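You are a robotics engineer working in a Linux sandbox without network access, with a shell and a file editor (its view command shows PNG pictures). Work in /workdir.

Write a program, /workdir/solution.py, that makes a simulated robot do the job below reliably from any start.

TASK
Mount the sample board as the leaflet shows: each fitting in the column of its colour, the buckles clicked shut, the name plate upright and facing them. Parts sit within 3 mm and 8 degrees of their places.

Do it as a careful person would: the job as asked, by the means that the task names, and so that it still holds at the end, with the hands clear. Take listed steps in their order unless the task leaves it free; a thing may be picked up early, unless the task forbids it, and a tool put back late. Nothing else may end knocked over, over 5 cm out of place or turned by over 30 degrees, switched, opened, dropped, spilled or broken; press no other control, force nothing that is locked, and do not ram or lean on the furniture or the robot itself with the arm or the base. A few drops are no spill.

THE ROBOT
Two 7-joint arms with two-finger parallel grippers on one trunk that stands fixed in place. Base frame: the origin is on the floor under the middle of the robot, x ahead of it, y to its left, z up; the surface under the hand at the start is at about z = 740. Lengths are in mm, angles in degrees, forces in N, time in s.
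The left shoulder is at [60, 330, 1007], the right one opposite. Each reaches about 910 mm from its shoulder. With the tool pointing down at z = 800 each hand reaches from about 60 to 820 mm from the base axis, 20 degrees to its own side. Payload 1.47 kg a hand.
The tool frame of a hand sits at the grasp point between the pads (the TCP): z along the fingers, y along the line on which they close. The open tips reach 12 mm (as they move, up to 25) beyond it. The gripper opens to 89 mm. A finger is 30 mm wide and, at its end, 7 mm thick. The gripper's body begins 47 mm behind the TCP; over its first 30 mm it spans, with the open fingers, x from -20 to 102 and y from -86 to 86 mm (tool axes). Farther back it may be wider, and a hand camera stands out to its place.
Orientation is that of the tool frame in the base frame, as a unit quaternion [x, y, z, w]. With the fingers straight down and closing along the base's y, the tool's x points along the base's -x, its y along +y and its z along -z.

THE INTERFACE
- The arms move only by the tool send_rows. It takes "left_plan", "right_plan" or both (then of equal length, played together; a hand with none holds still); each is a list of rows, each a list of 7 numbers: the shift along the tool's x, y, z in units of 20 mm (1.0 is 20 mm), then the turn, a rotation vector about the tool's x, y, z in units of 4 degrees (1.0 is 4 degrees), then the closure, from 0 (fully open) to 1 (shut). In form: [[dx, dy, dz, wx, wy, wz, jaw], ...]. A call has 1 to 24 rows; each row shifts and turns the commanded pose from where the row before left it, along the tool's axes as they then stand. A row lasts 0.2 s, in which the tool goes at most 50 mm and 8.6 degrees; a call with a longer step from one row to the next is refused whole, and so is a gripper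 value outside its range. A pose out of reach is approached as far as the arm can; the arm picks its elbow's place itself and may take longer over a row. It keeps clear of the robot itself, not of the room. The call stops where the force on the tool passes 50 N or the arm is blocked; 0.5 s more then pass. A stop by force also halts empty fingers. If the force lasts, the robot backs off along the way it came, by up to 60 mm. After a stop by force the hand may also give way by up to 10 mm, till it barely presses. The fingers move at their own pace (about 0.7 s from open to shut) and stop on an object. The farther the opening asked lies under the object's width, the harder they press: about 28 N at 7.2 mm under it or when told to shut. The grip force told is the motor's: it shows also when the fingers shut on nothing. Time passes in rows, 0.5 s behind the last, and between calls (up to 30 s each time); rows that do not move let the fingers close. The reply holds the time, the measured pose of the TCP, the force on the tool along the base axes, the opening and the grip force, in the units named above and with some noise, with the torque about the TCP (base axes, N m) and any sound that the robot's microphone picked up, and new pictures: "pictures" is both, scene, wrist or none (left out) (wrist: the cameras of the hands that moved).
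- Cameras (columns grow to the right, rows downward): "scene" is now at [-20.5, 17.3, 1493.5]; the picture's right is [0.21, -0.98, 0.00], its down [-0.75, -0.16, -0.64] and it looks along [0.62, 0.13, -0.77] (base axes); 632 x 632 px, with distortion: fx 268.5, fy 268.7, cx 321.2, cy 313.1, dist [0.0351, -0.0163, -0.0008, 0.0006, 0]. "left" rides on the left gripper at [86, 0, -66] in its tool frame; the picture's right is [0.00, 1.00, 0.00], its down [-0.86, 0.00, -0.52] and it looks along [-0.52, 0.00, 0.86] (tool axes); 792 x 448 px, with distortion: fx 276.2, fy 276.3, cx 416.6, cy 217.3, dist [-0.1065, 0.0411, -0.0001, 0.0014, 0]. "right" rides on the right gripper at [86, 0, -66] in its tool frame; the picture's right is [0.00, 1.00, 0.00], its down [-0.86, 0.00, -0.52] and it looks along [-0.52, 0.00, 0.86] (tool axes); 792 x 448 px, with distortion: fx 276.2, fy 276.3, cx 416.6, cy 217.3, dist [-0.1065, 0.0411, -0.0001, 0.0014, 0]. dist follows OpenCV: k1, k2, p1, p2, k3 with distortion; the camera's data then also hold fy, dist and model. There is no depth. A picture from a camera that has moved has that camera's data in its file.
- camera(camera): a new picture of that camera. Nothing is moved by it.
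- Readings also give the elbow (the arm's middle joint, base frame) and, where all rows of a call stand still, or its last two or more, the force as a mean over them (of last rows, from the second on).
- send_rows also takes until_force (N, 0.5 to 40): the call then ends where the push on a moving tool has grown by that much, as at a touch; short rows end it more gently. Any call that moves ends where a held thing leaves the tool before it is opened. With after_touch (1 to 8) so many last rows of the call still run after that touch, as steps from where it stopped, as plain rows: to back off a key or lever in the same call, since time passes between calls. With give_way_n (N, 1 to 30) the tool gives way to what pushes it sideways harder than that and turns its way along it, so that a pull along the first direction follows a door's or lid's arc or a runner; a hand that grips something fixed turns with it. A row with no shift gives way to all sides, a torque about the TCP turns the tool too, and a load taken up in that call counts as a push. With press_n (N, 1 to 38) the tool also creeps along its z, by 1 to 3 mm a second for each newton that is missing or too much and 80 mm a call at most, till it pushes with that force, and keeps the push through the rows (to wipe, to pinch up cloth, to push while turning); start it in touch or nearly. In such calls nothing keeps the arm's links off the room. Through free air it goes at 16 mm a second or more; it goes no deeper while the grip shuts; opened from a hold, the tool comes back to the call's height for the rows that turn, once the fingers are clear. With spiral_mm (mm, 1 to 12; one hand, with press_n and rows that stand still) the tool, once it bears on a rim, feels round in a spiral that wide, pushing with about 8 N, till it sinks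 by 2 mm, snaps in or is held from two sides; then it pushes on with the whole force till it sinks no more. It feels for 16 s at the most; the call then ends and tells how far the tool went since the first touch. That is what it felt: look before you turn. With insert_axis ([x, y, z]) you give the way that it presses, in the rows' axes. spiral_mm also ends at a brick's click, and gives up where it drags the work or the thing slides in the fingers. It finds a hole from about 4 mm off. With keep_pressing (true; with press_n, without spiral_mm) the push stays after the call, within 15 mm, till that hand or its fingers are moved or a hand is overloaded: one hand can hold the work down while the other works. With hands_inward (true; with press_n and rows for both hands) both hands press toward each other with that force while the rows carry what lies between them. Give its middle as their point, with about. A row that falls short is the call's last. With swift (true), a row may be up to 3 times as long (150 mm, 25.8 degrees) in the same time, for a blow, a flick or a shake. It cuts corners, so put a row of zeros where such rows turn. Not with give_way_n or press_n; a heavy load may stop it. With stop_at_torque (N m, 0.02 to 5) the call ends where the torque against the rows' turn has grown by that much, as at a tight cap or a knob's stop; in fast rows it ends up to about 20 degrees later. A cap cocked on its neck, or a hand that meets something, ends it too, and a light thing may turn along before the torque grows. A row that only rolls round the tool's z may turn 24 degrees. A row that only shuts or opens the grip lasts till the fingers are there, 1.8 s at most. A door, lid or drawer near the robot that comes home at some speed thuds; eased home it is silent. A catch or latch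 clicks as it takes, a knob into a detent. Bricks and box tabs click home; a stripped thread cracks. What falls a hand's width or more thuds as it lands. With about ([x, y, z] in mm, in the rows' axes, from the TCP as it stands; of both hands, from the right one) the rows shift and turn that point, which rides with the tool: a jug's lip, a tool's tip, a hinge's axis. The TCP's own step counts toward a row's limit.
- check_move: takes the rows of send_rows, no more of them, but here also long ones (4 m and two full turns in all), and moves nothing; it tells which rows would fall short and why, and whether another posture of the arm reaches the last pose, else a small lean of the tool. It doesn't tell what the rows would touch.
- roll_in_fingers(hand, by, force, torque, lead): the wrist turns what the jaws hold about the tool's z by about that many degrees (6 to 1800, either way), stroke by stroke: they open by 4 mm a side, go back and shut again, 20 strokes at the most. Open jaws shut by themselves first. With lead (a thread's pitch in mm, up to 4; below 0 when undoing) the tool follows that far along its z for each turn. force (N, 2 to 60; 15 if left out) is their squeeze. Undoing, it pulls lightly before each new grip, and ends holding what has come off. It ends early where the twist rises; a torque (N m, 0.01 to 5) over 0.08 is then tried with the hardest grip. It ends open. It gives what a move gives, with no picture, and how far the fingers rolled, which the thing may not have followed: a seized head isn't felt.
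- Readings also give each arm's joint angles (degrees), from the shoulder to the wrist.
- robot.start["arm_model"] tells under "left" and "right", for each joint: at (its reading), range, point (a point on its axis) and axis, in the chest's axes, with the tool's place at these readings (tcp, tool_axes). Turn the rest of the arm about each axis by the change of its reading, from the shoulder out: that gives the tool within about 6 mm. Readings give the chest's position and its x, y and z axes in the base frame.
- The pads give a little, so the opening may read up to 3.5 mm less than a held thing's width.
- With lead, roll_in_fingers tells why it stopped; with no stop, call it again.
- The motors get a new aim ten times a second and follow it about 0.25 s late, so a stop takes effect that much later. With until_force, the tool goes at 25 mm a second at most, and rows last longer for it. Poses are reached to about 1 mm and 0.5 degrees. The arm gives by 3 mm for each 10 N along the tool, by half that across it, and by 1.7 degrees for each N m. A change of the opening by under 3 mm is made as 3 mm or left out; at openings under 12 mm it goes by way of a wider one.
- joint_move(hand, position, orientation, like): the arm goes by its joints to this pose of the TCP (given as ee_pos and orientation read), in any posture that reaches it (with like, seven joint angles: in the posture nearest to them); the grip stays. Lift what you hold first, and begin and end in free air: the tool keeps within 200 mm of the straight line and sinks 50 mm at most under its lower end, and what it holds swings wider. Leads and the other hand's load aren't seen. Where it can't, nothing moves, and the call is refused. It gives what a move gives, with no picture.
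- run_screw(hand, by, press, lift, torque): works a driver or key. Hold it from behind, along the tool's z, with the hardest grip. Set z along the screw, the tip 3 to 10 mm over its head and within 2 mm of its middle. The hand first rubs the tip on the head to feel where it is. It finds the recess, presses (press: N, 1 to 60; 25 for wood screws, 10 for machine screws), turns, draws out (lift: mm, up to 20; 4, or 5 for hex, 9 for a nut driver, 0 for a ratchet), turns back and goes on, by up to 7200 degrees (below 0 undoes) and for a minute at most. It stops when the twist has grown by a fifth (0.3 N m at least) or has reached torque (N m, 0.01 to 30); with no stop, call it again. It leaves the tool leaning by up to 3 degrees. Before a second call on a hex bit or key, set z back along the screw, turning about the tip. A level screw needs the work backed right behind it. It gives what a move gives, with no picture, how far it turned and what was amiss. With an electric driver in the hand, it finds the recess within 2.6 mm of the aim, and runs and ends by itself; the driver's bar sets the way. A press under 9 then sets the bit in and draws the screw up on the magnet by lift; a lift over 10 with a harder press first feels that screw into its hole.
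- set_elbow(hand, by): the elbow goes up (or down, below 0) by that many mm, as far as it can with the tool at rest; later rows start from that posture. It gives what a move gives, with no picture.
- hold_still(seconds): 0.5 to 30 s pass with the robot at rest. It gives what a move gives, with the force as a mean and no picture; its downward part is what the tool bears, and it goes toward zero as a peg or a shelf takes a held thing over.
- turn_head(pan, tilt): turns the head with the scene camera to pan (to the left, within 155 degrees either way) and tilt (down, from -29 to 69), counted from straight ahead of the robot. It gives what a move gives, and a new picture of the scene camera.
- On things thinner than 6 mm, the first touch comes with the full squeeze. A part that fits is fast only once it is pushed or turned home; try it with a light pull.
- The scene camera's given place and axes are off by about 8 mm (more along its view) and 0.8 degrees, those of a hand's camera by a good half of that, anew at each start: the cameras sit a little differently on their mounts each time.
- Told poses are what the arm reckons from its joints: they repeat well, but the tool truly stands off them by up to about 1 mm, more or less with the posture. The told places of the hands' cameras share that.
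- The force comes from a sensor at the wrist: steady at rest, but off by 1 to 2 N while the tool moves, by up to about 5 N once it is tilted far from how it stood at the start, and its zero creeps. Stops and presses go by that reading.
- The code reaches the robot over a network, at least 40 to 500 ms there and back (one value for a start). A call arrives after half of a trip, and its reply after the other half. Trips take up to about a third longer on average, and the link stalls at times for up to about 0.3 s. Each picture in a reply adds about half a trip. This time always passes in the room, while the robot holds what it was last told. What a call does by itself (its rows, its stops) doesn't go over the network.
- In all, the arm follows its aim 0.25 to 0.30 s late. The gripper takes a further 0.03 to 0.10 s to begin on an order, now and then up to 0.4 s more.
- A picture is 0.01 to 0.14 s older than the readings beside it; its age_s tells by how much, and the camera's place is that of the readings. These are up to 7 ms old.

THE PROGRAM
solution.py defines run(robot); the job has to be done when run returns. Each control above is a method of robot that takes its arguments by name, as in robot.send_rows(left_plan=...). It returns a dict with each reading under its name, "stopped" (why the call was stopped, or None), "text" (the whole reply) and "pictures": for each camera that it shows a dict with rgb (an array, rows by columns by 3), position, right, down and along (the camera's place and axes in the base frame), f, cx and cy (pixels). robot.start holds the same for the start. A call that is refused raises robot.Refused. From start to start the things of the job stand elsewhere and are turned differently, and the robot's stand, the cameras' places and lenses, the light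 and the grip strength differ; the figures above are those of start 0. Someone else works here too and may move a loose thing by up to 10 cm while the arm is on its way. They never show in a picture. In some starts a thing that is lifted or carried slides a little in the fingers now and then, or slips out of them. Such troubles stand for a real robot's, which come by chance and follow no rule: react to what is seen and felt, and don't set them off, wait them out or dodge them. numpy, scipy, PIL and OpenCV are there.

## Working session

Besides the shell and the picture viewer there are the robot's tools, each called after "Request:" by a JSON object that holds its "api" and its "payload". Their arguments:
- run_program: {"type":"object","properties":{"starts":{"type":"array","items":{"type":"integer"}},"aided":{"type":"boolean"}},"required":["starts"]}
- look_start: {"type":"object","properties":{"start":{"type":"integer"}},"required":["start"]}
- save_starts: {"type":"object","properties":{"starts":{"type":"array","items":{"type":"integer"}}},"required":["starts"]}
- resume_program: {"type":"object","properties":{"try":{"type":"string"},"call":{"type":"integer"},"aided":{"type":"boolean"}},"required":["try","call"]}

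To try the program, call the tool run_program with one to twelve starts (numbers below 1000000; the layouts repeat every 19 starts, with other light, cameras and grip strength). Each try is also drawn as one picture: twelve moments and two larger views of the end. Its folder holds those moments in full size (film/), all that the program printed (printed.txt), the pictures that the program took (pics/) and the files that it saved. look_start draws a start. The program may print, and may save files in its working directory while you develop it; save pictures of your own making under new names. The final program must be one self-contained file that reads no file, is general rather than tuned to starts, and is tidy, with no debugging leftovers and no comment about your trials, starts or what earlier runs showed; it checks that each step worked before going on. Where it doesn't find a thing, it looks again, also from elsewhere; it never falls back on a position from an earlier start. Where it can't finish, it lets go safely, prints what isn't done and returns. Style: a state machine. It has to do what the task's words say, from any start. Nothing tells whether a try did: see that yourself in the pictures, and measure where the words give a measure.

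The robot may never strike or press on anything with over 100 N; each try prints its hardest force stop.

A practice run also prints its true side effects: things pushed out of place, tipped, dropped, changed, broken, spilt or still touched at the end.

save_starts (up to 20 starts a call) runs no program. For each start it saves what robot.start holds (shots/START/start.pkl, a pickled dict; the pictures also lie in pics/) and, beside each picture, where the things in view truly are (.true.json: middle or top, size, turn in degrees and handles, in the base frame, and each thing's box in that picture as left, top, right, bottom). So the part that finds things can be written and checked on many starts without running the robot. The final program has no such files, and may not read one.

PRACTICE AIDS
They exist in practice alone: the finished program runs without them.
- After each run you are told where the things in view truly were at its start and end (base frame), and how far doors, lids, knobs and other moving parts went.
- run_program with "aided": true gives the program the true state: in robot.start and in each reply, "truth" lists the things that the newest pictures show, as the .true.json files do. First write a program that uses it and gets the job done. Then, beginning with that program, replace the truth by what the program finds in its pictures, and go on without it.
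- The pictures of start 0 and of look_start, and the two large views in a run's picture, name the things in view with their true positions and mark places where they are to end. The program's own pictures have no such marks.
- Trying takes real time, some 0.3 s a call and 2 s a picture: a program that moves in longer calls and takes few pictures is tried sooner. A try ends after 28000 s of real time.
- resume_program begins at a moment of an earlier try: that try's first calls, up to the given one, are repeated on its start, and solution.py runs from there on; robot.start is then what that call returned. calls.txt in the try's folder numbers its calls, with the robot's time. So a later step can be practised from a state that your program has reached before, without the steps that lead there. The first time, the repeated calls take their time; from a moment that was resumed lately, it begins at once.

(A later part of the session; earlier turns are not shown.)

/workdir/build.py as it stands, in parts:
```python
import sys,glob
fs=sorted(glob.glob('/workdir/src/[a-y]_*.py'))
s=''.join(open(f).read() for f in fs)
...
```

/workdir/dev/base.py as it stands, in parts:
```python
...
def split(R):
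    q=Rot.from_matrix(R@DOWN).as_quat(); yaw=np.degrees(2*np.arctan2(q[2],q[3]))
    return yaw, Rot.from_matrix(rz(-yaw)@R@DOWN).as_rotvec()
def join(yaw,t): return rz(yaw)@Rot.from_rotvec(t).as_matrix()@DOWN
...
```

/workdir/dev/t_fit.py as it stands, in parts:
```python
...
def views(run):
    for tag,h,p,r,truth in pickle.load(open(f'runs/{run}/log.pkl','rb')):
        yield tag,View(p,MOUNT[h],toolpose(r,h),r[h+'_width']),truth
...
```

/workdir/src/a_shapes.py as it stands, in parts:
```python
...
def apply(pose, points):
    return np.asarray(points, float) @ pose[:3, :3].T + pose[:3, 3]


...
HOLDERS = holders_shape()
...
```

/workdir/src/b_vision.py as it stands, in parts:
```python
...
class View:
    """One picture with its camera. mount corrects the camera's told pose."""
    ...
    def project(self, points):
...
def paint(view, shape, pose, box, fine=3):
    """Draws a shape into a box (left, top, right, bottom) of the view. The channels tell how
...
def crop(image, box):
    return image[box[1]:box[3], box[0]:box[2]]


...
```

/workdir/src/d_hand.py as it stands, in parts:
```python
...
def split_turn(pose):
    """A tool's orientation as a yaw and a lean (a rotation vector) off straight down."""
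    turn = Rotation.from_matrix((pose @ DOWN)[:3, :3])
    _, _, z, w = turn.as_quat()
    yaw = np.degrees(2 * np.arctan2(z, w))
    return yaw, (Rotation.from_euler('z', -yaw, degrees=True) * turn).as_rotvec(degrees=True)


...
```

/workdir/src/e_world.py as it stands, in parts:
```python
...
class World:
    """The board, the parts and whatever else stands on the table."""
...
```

```bash
cd /workdir && cat > dev/lg.py <<'E'
import sys,glob,json,pickle,time
exec(''.join(open(f).read() for f in sorted(glob.glob('/workdir/src/[a-g]_*.py'))))
np.set_printoptions(precision=2,suppress=True,linewidth=200)
def note(*a): print(*a)
def rundir(n): return glob.glob(f'/workdir/runs/{int(n):03d}_*')[0]
def loadlog(n): return pickle.load(open(rundir(n)+'/log.pkl','rb'))
def getview(n,e):
    b=f"{rundir(n)}/pics/{e['call']:03d}_{e['hand']}"
    p=json.load(open(b+'.json')); p['rgb']=cv2.imread(b+'.png')[...,::-1]
    v=View(p,e['mount'],e['tool'],e['opening']); v.told=e['told']; v.pose=v.told@e['mount']; return v
W0=World(); PART={p.name:p for p in W0.parts}
def overlay(v,things,c,half=60,z=3,label=''):
    c=np.clip(np.array(c).astype(int),half,v.size-half); box=np.r_[c-half,c+half]
    big=cv2.resize(crop(v.rgb,box),None,fx=z,fy=z,interpolation=cv2.INTER_CUBIC)
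    v2=View.__new__(View); v2.__dict__.update(v.__dict__); v2.focal=v.focal*z; v2.centre=(v.centre+.5)*z-.5
    for (S,P),col in zip(things,[(0,255,255),(255,0,0),(0,255,0),(255,255,0)]):
        s=paint(v2,S,P,box*z,1)[...,:3]@np.float32([1,.6,.3]); e=cv2.Laplacian(s,cv2.CV_32F)<-0.2
        big[e]=big[e]*0.45+np.array(col)*0.55
    big=np.ascontiguousarray(np.clip(big,0,255).astype(np.uint8)); cv2.putText(big,label,(2,12),0,0.45,(255,255,0),1)
    return big
def sheet(tiles,cols=4,out='v/a.png'):
    tiles=list(tiles)
    while len(tiles)%cols: tiles.append(tiles[0]*0)
    cv2.imwrite('/workdir/'+out,np.vstack([np.hstack(tiles[i:i+cols]) for i in range(0,len(tiles),cols)])[...,::-1])
E
cat > dev/t1.py <<'E'
exec(open('/workdir/dev/lg.py').read())
L=loadlog(6); tiles=[]; seen=set()
for e in L['views']:
    if e['state'] in('calibrate','survey'): print(e['call'],e['hand'],e['tool'][:3,3],round(split_turn(e['tool'])[0]))
    if e['state'] in('grasp','seat') and (e['part'],e['state']) not in seen:
        seen.add((e['part'],e['state'])); v=getview(6,e); p=PART[e['part']]
        P=e['parts'][e['part']][0] if e['state']=='grasp' else e['tool']@e['held']
        tiles.append(overlay(v,[(p.shape,P)],v.project(apply(P,p.shape.middle)),65,3,f"{e['call']} {e['state']}"))
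sheet(tiles[:16])
E
python dev/t1.py; sed -n 34,42p runs/006_start0/calls.txt
```

```text
10 left [560.   113.1  900.18] -8
12 left [549.5   32.6  929.48] 64
14 left [570.1   72.   880.48] 148
16 left [550.3  122.5  929.78] 232
18 left [599.8   32.3  890.08] -54
27 right [556.   110.   899.58] 26
29 right [546.1   29.9  929.58] -58
31 right [566.1   70.3  879.68] 224
33 right [545.9  120.4  929.48] 148
35 right [596.2   31.   890.68] 59
42 right [ 498.6  -470.2   949.28] -32
45 right [ 737.5  -470.    949.98] -27
47 right [ 419.5  -310.8   948.88] -12
49 right [ 619.5  -270.3   948.88] -9
51 right [ 751.5  -313.    949.58] -13
53 right [ 734.5  -178.6   948.28] -2
56 left [500.5  689.2  950.78] 54
58 left [663.5  668.4  950.08] 44
60 left [420.2  569.4  950.38] 48
62 left [619.6  448.3  949.88] 27
64 left [722.   527.3  950.18] 32
34 86.9 s send_rows
35 87.8 s send_rows
36 95.9 s send_rows
37 99.0 s send_rows
38 100.1 s send_rows
39 101.6 s send_rows
40 103.5 s send_rows
41 105.6 s send_rows
42 106.5 s send_rowsTraceback (most recent call last):
  File "/workdir/dev/t1.py", line 6, in <module>
    seen.add((e['part'],e['state'])); v=getview(6,e); p=PART[e['part']]
                                        ~~~~~~~^^^^^
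  File "<string>", line 9, in getview
FileNotFoundError: [Errno 2] No such file or directory: '/workdir/runs/006_start0/pics/073_right.json'
```

View /workdir/v/a.png

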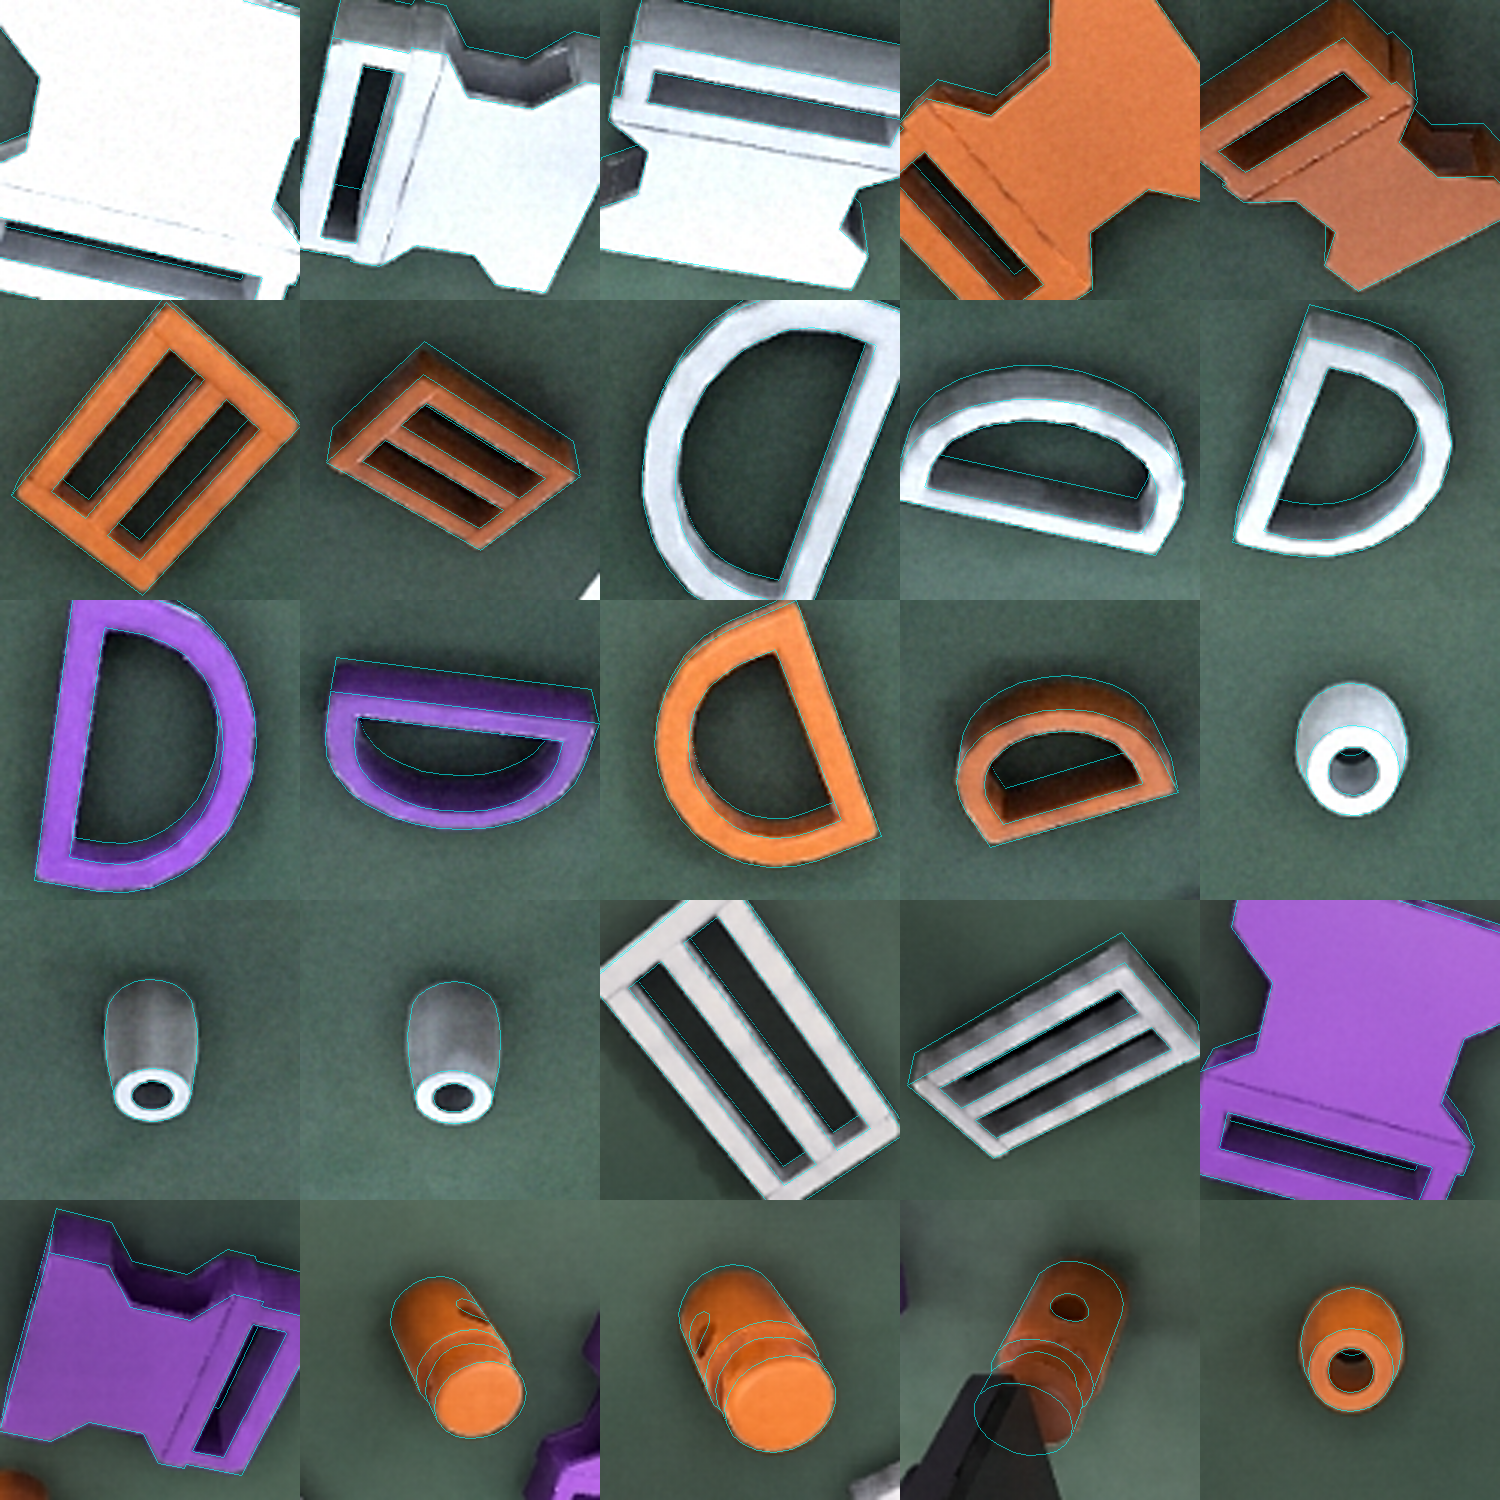

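```bash
cd /workdir && ls runs/006_start0/pics/*.png | wc -l; ls runs/006_start0/pics/*.png | xargs -n1 basename | tr '\n' ' ' | cut -c1-1500; ls runs/006_start0
```

```text
196
000_left.png 000_right.png 000_scene.png 013_left.png 016_left.png 018_left.png 021_left.png 024_left.png 036_right.png 039_right.png 041_right.png 044_right.png 047_right.png 056_right.png 060_right.png 062_right.png 065_right.png 068_right.png 070_right.png 074_left.png 076_left.png 079_left.png 081_left.png 084_left.png 088_right.png 095_right.png 101_right.png 108_right.png 114_right.png 120_right.png 127_right.png 132_right.png 144_left.png 149_left.png 155_left.png 161_left.png 166_left.png 171_left.png 175_left.png 181_left.png 186_left.png 193_left.png 197_left.png 203_left.png 206_left.png 214_left.png 218_right.png 225_right.png 230_right.png 236_right.png 242_right.png 248_right.png 252_right.png 256_right.png 260_right.png 266_right.png 271_right.png 275_right.png 280_right.png 284_right.png 288_right.png 295_right.png 301_right.png 307_right.png 313_right.png 319_right.png 323_right.png 332_right.png 336_right.png 338_right.png 343_right.png 351_left.png 357_left.png 362_left.png 368_left.png 372_left.png 378_left.png 382_left.png 386_left.png 393_left.png 398_left.png 402_left.png 409_left.png 414_left.png 420_left.png 428_right.png 432_left.png 438_left.png 443_right.png 448_right.png 453_right.png 458_right.png 462_right.png 468_right.png 472_right.png 477_right.png 482_left.png 491_left.png 497_left.png 502_left.png 506_left.png 510_left.png 515_left.png 519_left.png 524_left.png 533_left.png 537_left.png 544_left.png 550_left.png 556_left.png 560_left.png 56
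calls.txt
film
film.png
log.pkl
pics
printed.txt
solution.py
```

```bash
cd /workdir && python - <<'E'
s=open('dev/lg.py').read()
s=s.replace("def loadlog(n): return pickle.load(open(rundir(n)+'/log.pkl','rb'))","""def loadlog(n):
    L=pickle.load(open(rundir(n)+'/log.pkl','rb'))
    fs=[f[:-4] for f in glob.glob(rundir(n)+'/pics/*.png') if '/000_' not in f and 'scene' not in f]
    fs.sort(key=lambda f:int(f.split('/')[-1].split('_')[0]))
    for e,f in zip(L['views'],fs[max(0,len(fs)-len(L['views'])):]): e['file']=f
    return L""")
s=s.replace("""b=f"{rundir(n)}/pics/{e['call']:03d}_{e['hand']}\"""","b=e['file']")
open('dev/lg.py','w').write(s)
E
python dev/t1.py >/dev/null
```

```text
(no output)
```

View /workdir/v/a.png

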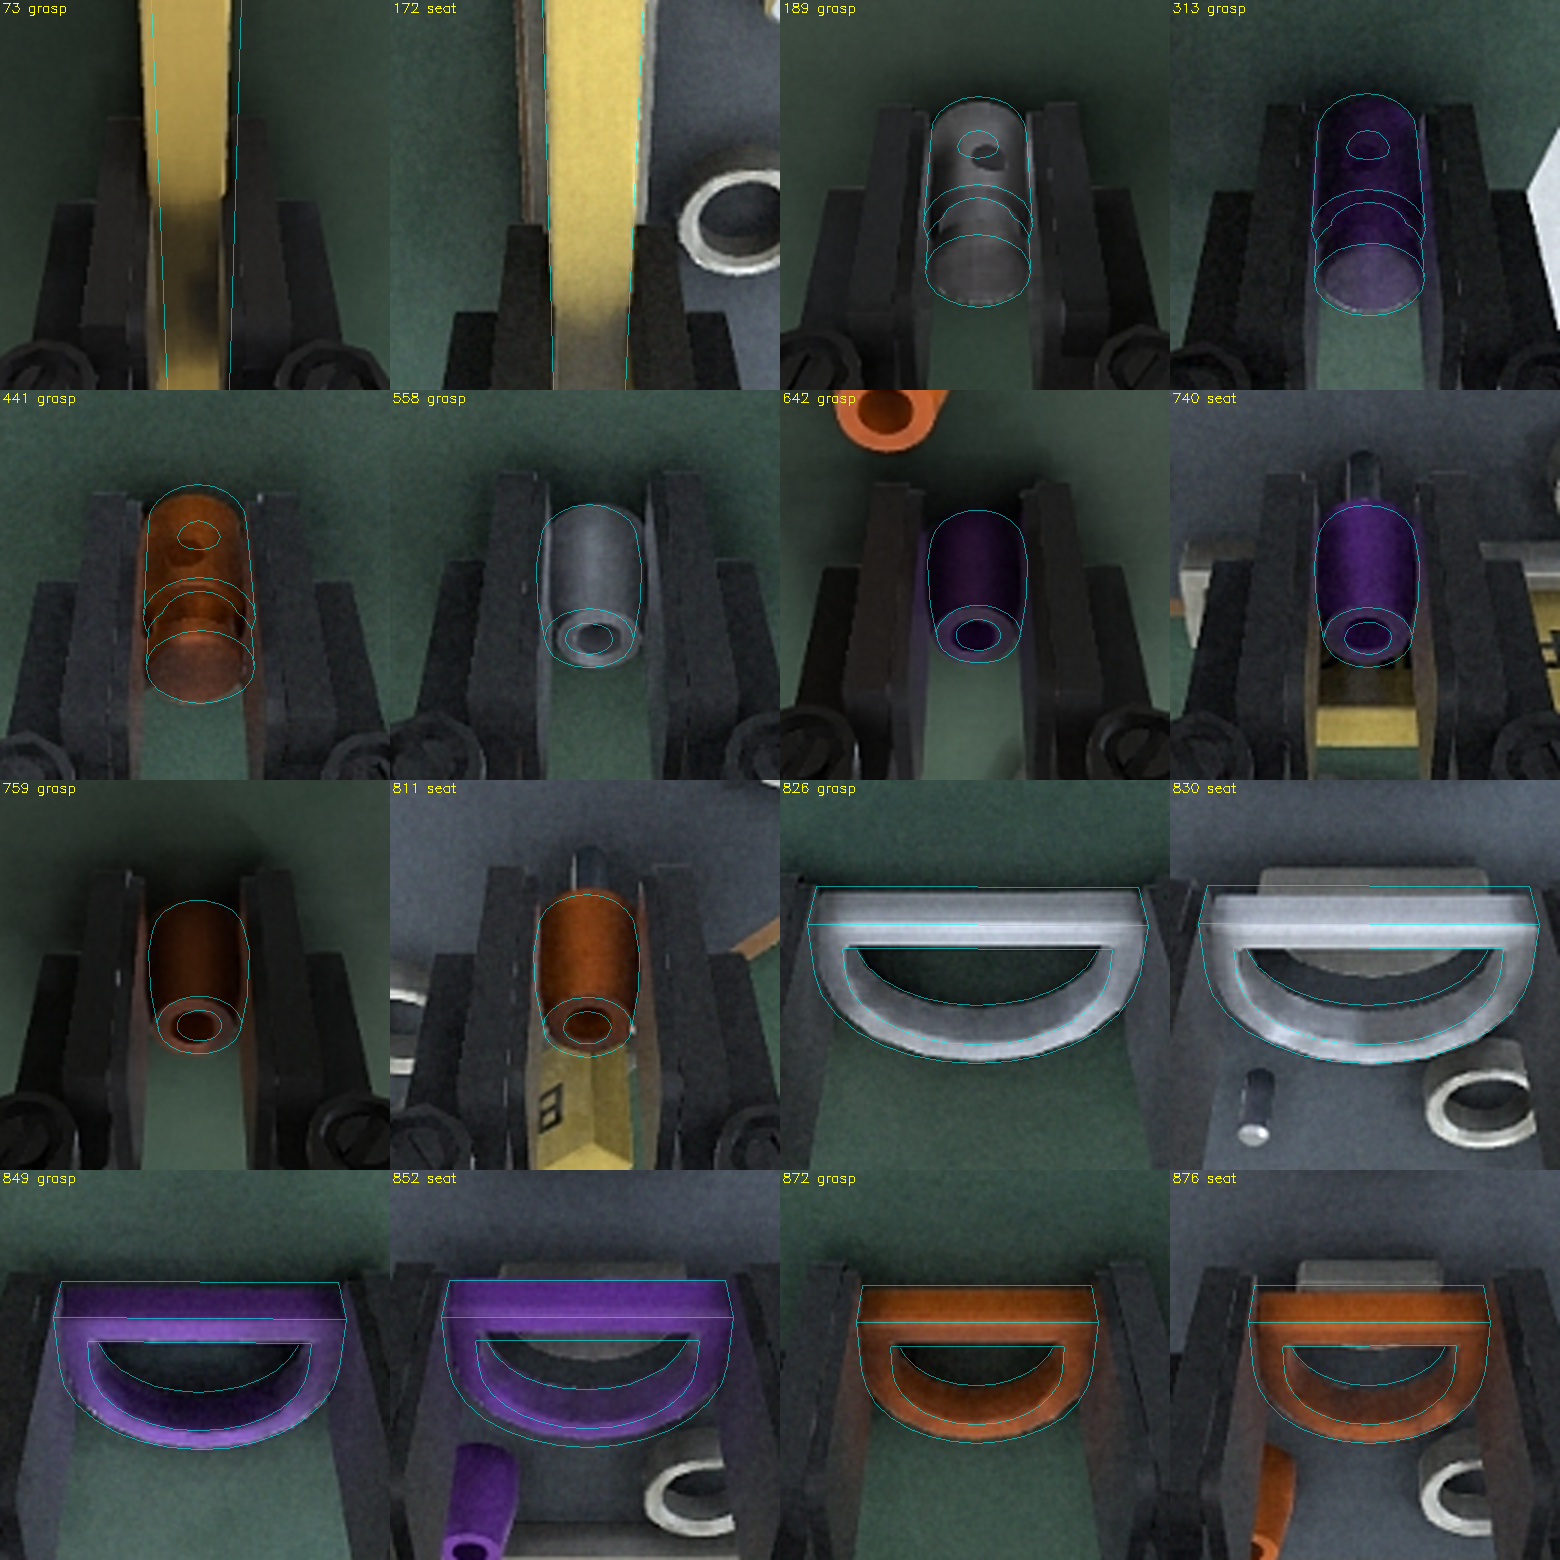

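```bash
cd /workdir && grep -A8 "carry" runs/006_start0/printed.txt | grep -v "^--" | cut -c1-130 | grep -E "carry|board|in hand|seated|verify \[" | head -60; cat > dev/t1.py <<'E'
exec(open('/workdir/dev/lg.py').read())
L=loadlog(6); tiles=[]
for e in L['views'][-8:]:
    v=getview(6,e); p=PART[e['part']]
    P=e['parts'][e['part']][0] if e['state']!='seat' else e['tool']@e['held']
    tiles.append(overlay(v,[(p.shape,P),(HOLDERS,e['board'])],v.project(apply(P,p.shape.middle)),65,3,f"{e['call']} {e['state']}"))
sheet(tiles[:16])
E
python dev/t1.py
```

```text
[105-107] t=232 cpu=0.0 carry name plate right J=[55, 32, -24, 105, 17, 46, -68]
[169-171] t=336 cpu=0.0 carry name plate left J=[8, 58, 23, 58, -20, 67, -61]
    board [-0.06  0.37  0.23  0.07  0.03  0.07]
    in hand [-0.25  0.13  0.    0.    0.   -0.08] 0.395 9.9
    seated [ 0.25  0.09  0.8  -0.07 -0.03 -0.12] [0.6 0.1 0.8] [-0.02, 0.1, 0.01]
    verify [ 0.35  0.45 -0.    0.   -0.   -0.1 ] 0.784
[652-654] t=1159 cpu=0.0 carry purple cord end right J=[-1, 23, 20, 124, -13, 35, 148]
[737-739] t=1291 cpu=0.0 carry purple cord end left J=[26, 54, -2, 64, 2, 63, -156]
    board [-0.04  0.59 -0.09  0.04  0.03  0.05]
    in hand [ 0.39 -1.06 -0.   -0.    0.    0.  ] 0.328 14.9
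    seated [ 0.14 -0.24  0.04  0.1  -0.56 -0.38] [1.  0.8 3.7] [-0.03, 0.05, 0.0]
    verify [ 0.33  0.22  0.   -0.   -0.    0.97] 0.917
[768-770] t=1344 cpu=0.0 carry orange cord end right J=[4, 23, 17, 123, -12, 35, 149]
[808-810] t=1415 cpu=0.0 carry orange cord end left J=[22, 45, -8, 79, 6, 56, 148]
    board [ 0.24  0.46 -0.09 -0.04 -0.03 -0.  ]
    in hand [ 0.86 -0.41  0.   -0.    0.    0.  ] 0.475 15.5
    seated [ 0.09  0.03 -0.01 -0.02 -0.01 -0.23] [0.9 0.3 1.2] [-0.02, 0.12, 0.01]
    verify [-0.35 -0.13 -0.   -0.   -0.    3.24] 0.929
[826-829] t=1453 cpu=0.0 carry white strap ring left J=[15, 55, 28, 68, -26, 62, -136]
    board [-0.22  0.89  0.06  0.1   0.04  0.05]
    in hand [ 0.44  0.23 -0.   -0.    0.   -0.48] 0.657 46.9
    seated [-0.01 -0.23  0.34  0.11  0.21 -0.26] [0.9 0.5 1.2] [-0.04, 0.1, 0.02]
    verify [ 0.19  0.25 -0.   -0.    0.    0.29] 0.888
[849-851] t=1490 cpu=0.0 carry purple strap ring left J=[3, 46, 29, 86, -25, 55, -141]
    board [-0.09  0.95 -0.32  0.05  0.01  0.04]
    in hand [-0.83  0.05  0.01  0.   -0.    0.32] 0.562 40.9
    seated [ 0.7   0.17  0.13 -0.16 -0.24  0.18] [1.2 0.2 1.4] [-0.02, 0.15, 0.02]
    verify [ 0.07  0.15 -0.    0.   -0.   -0.51] 0.832
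[872-875] t=1539 cpu=0.0 carry orange strap ring left J=[-8, 39, 29, 96, -23, 50, -149]
    board [ 0.01  0.8  -0.21  0.05  0.04  0.04]
    in hand [ 0.24  0.15 -0.   -0.    0.   -0.33] 0.53 34.0
    seated [ 0.08  0.2   0.26 -0.22  0.3   0.16] [0.8 0.3 0.9] [-0.01, 0.11, 0.02]
    verify [ 0.28  0.52 -0.   -0.    0.    0.82] 0.831
[900-903] t=1592 cpu=0.0 carry white strap slider right J=[22, 40, 10, 91, -8, 50, -145]
    board [-0.32 -0.48 -0.16  0.03  0.08 -0.04]
    in hand [-0.12 -0.46  0.   -0.01 -0.   -0.8 ] 0.476 45.9
    seated [-0.25  0.23  7.42 -0.03 -0.04 -0.05] [-1.2 -0.8  0.3] [0.12, -0.08, -0.01]
    board [-0.16 -0.5   0.17  0.02  0.08 -0.03]
    in hand [ 0.6  -0.3   0.   -0.   -0.    0.27] 0.658 45.9
    seated [ 0.09  0.25  7.18 -0.03 -0.16 -0.14] [-1.  -0.9  0.2] [0.14, -0.09, 0.0]
```

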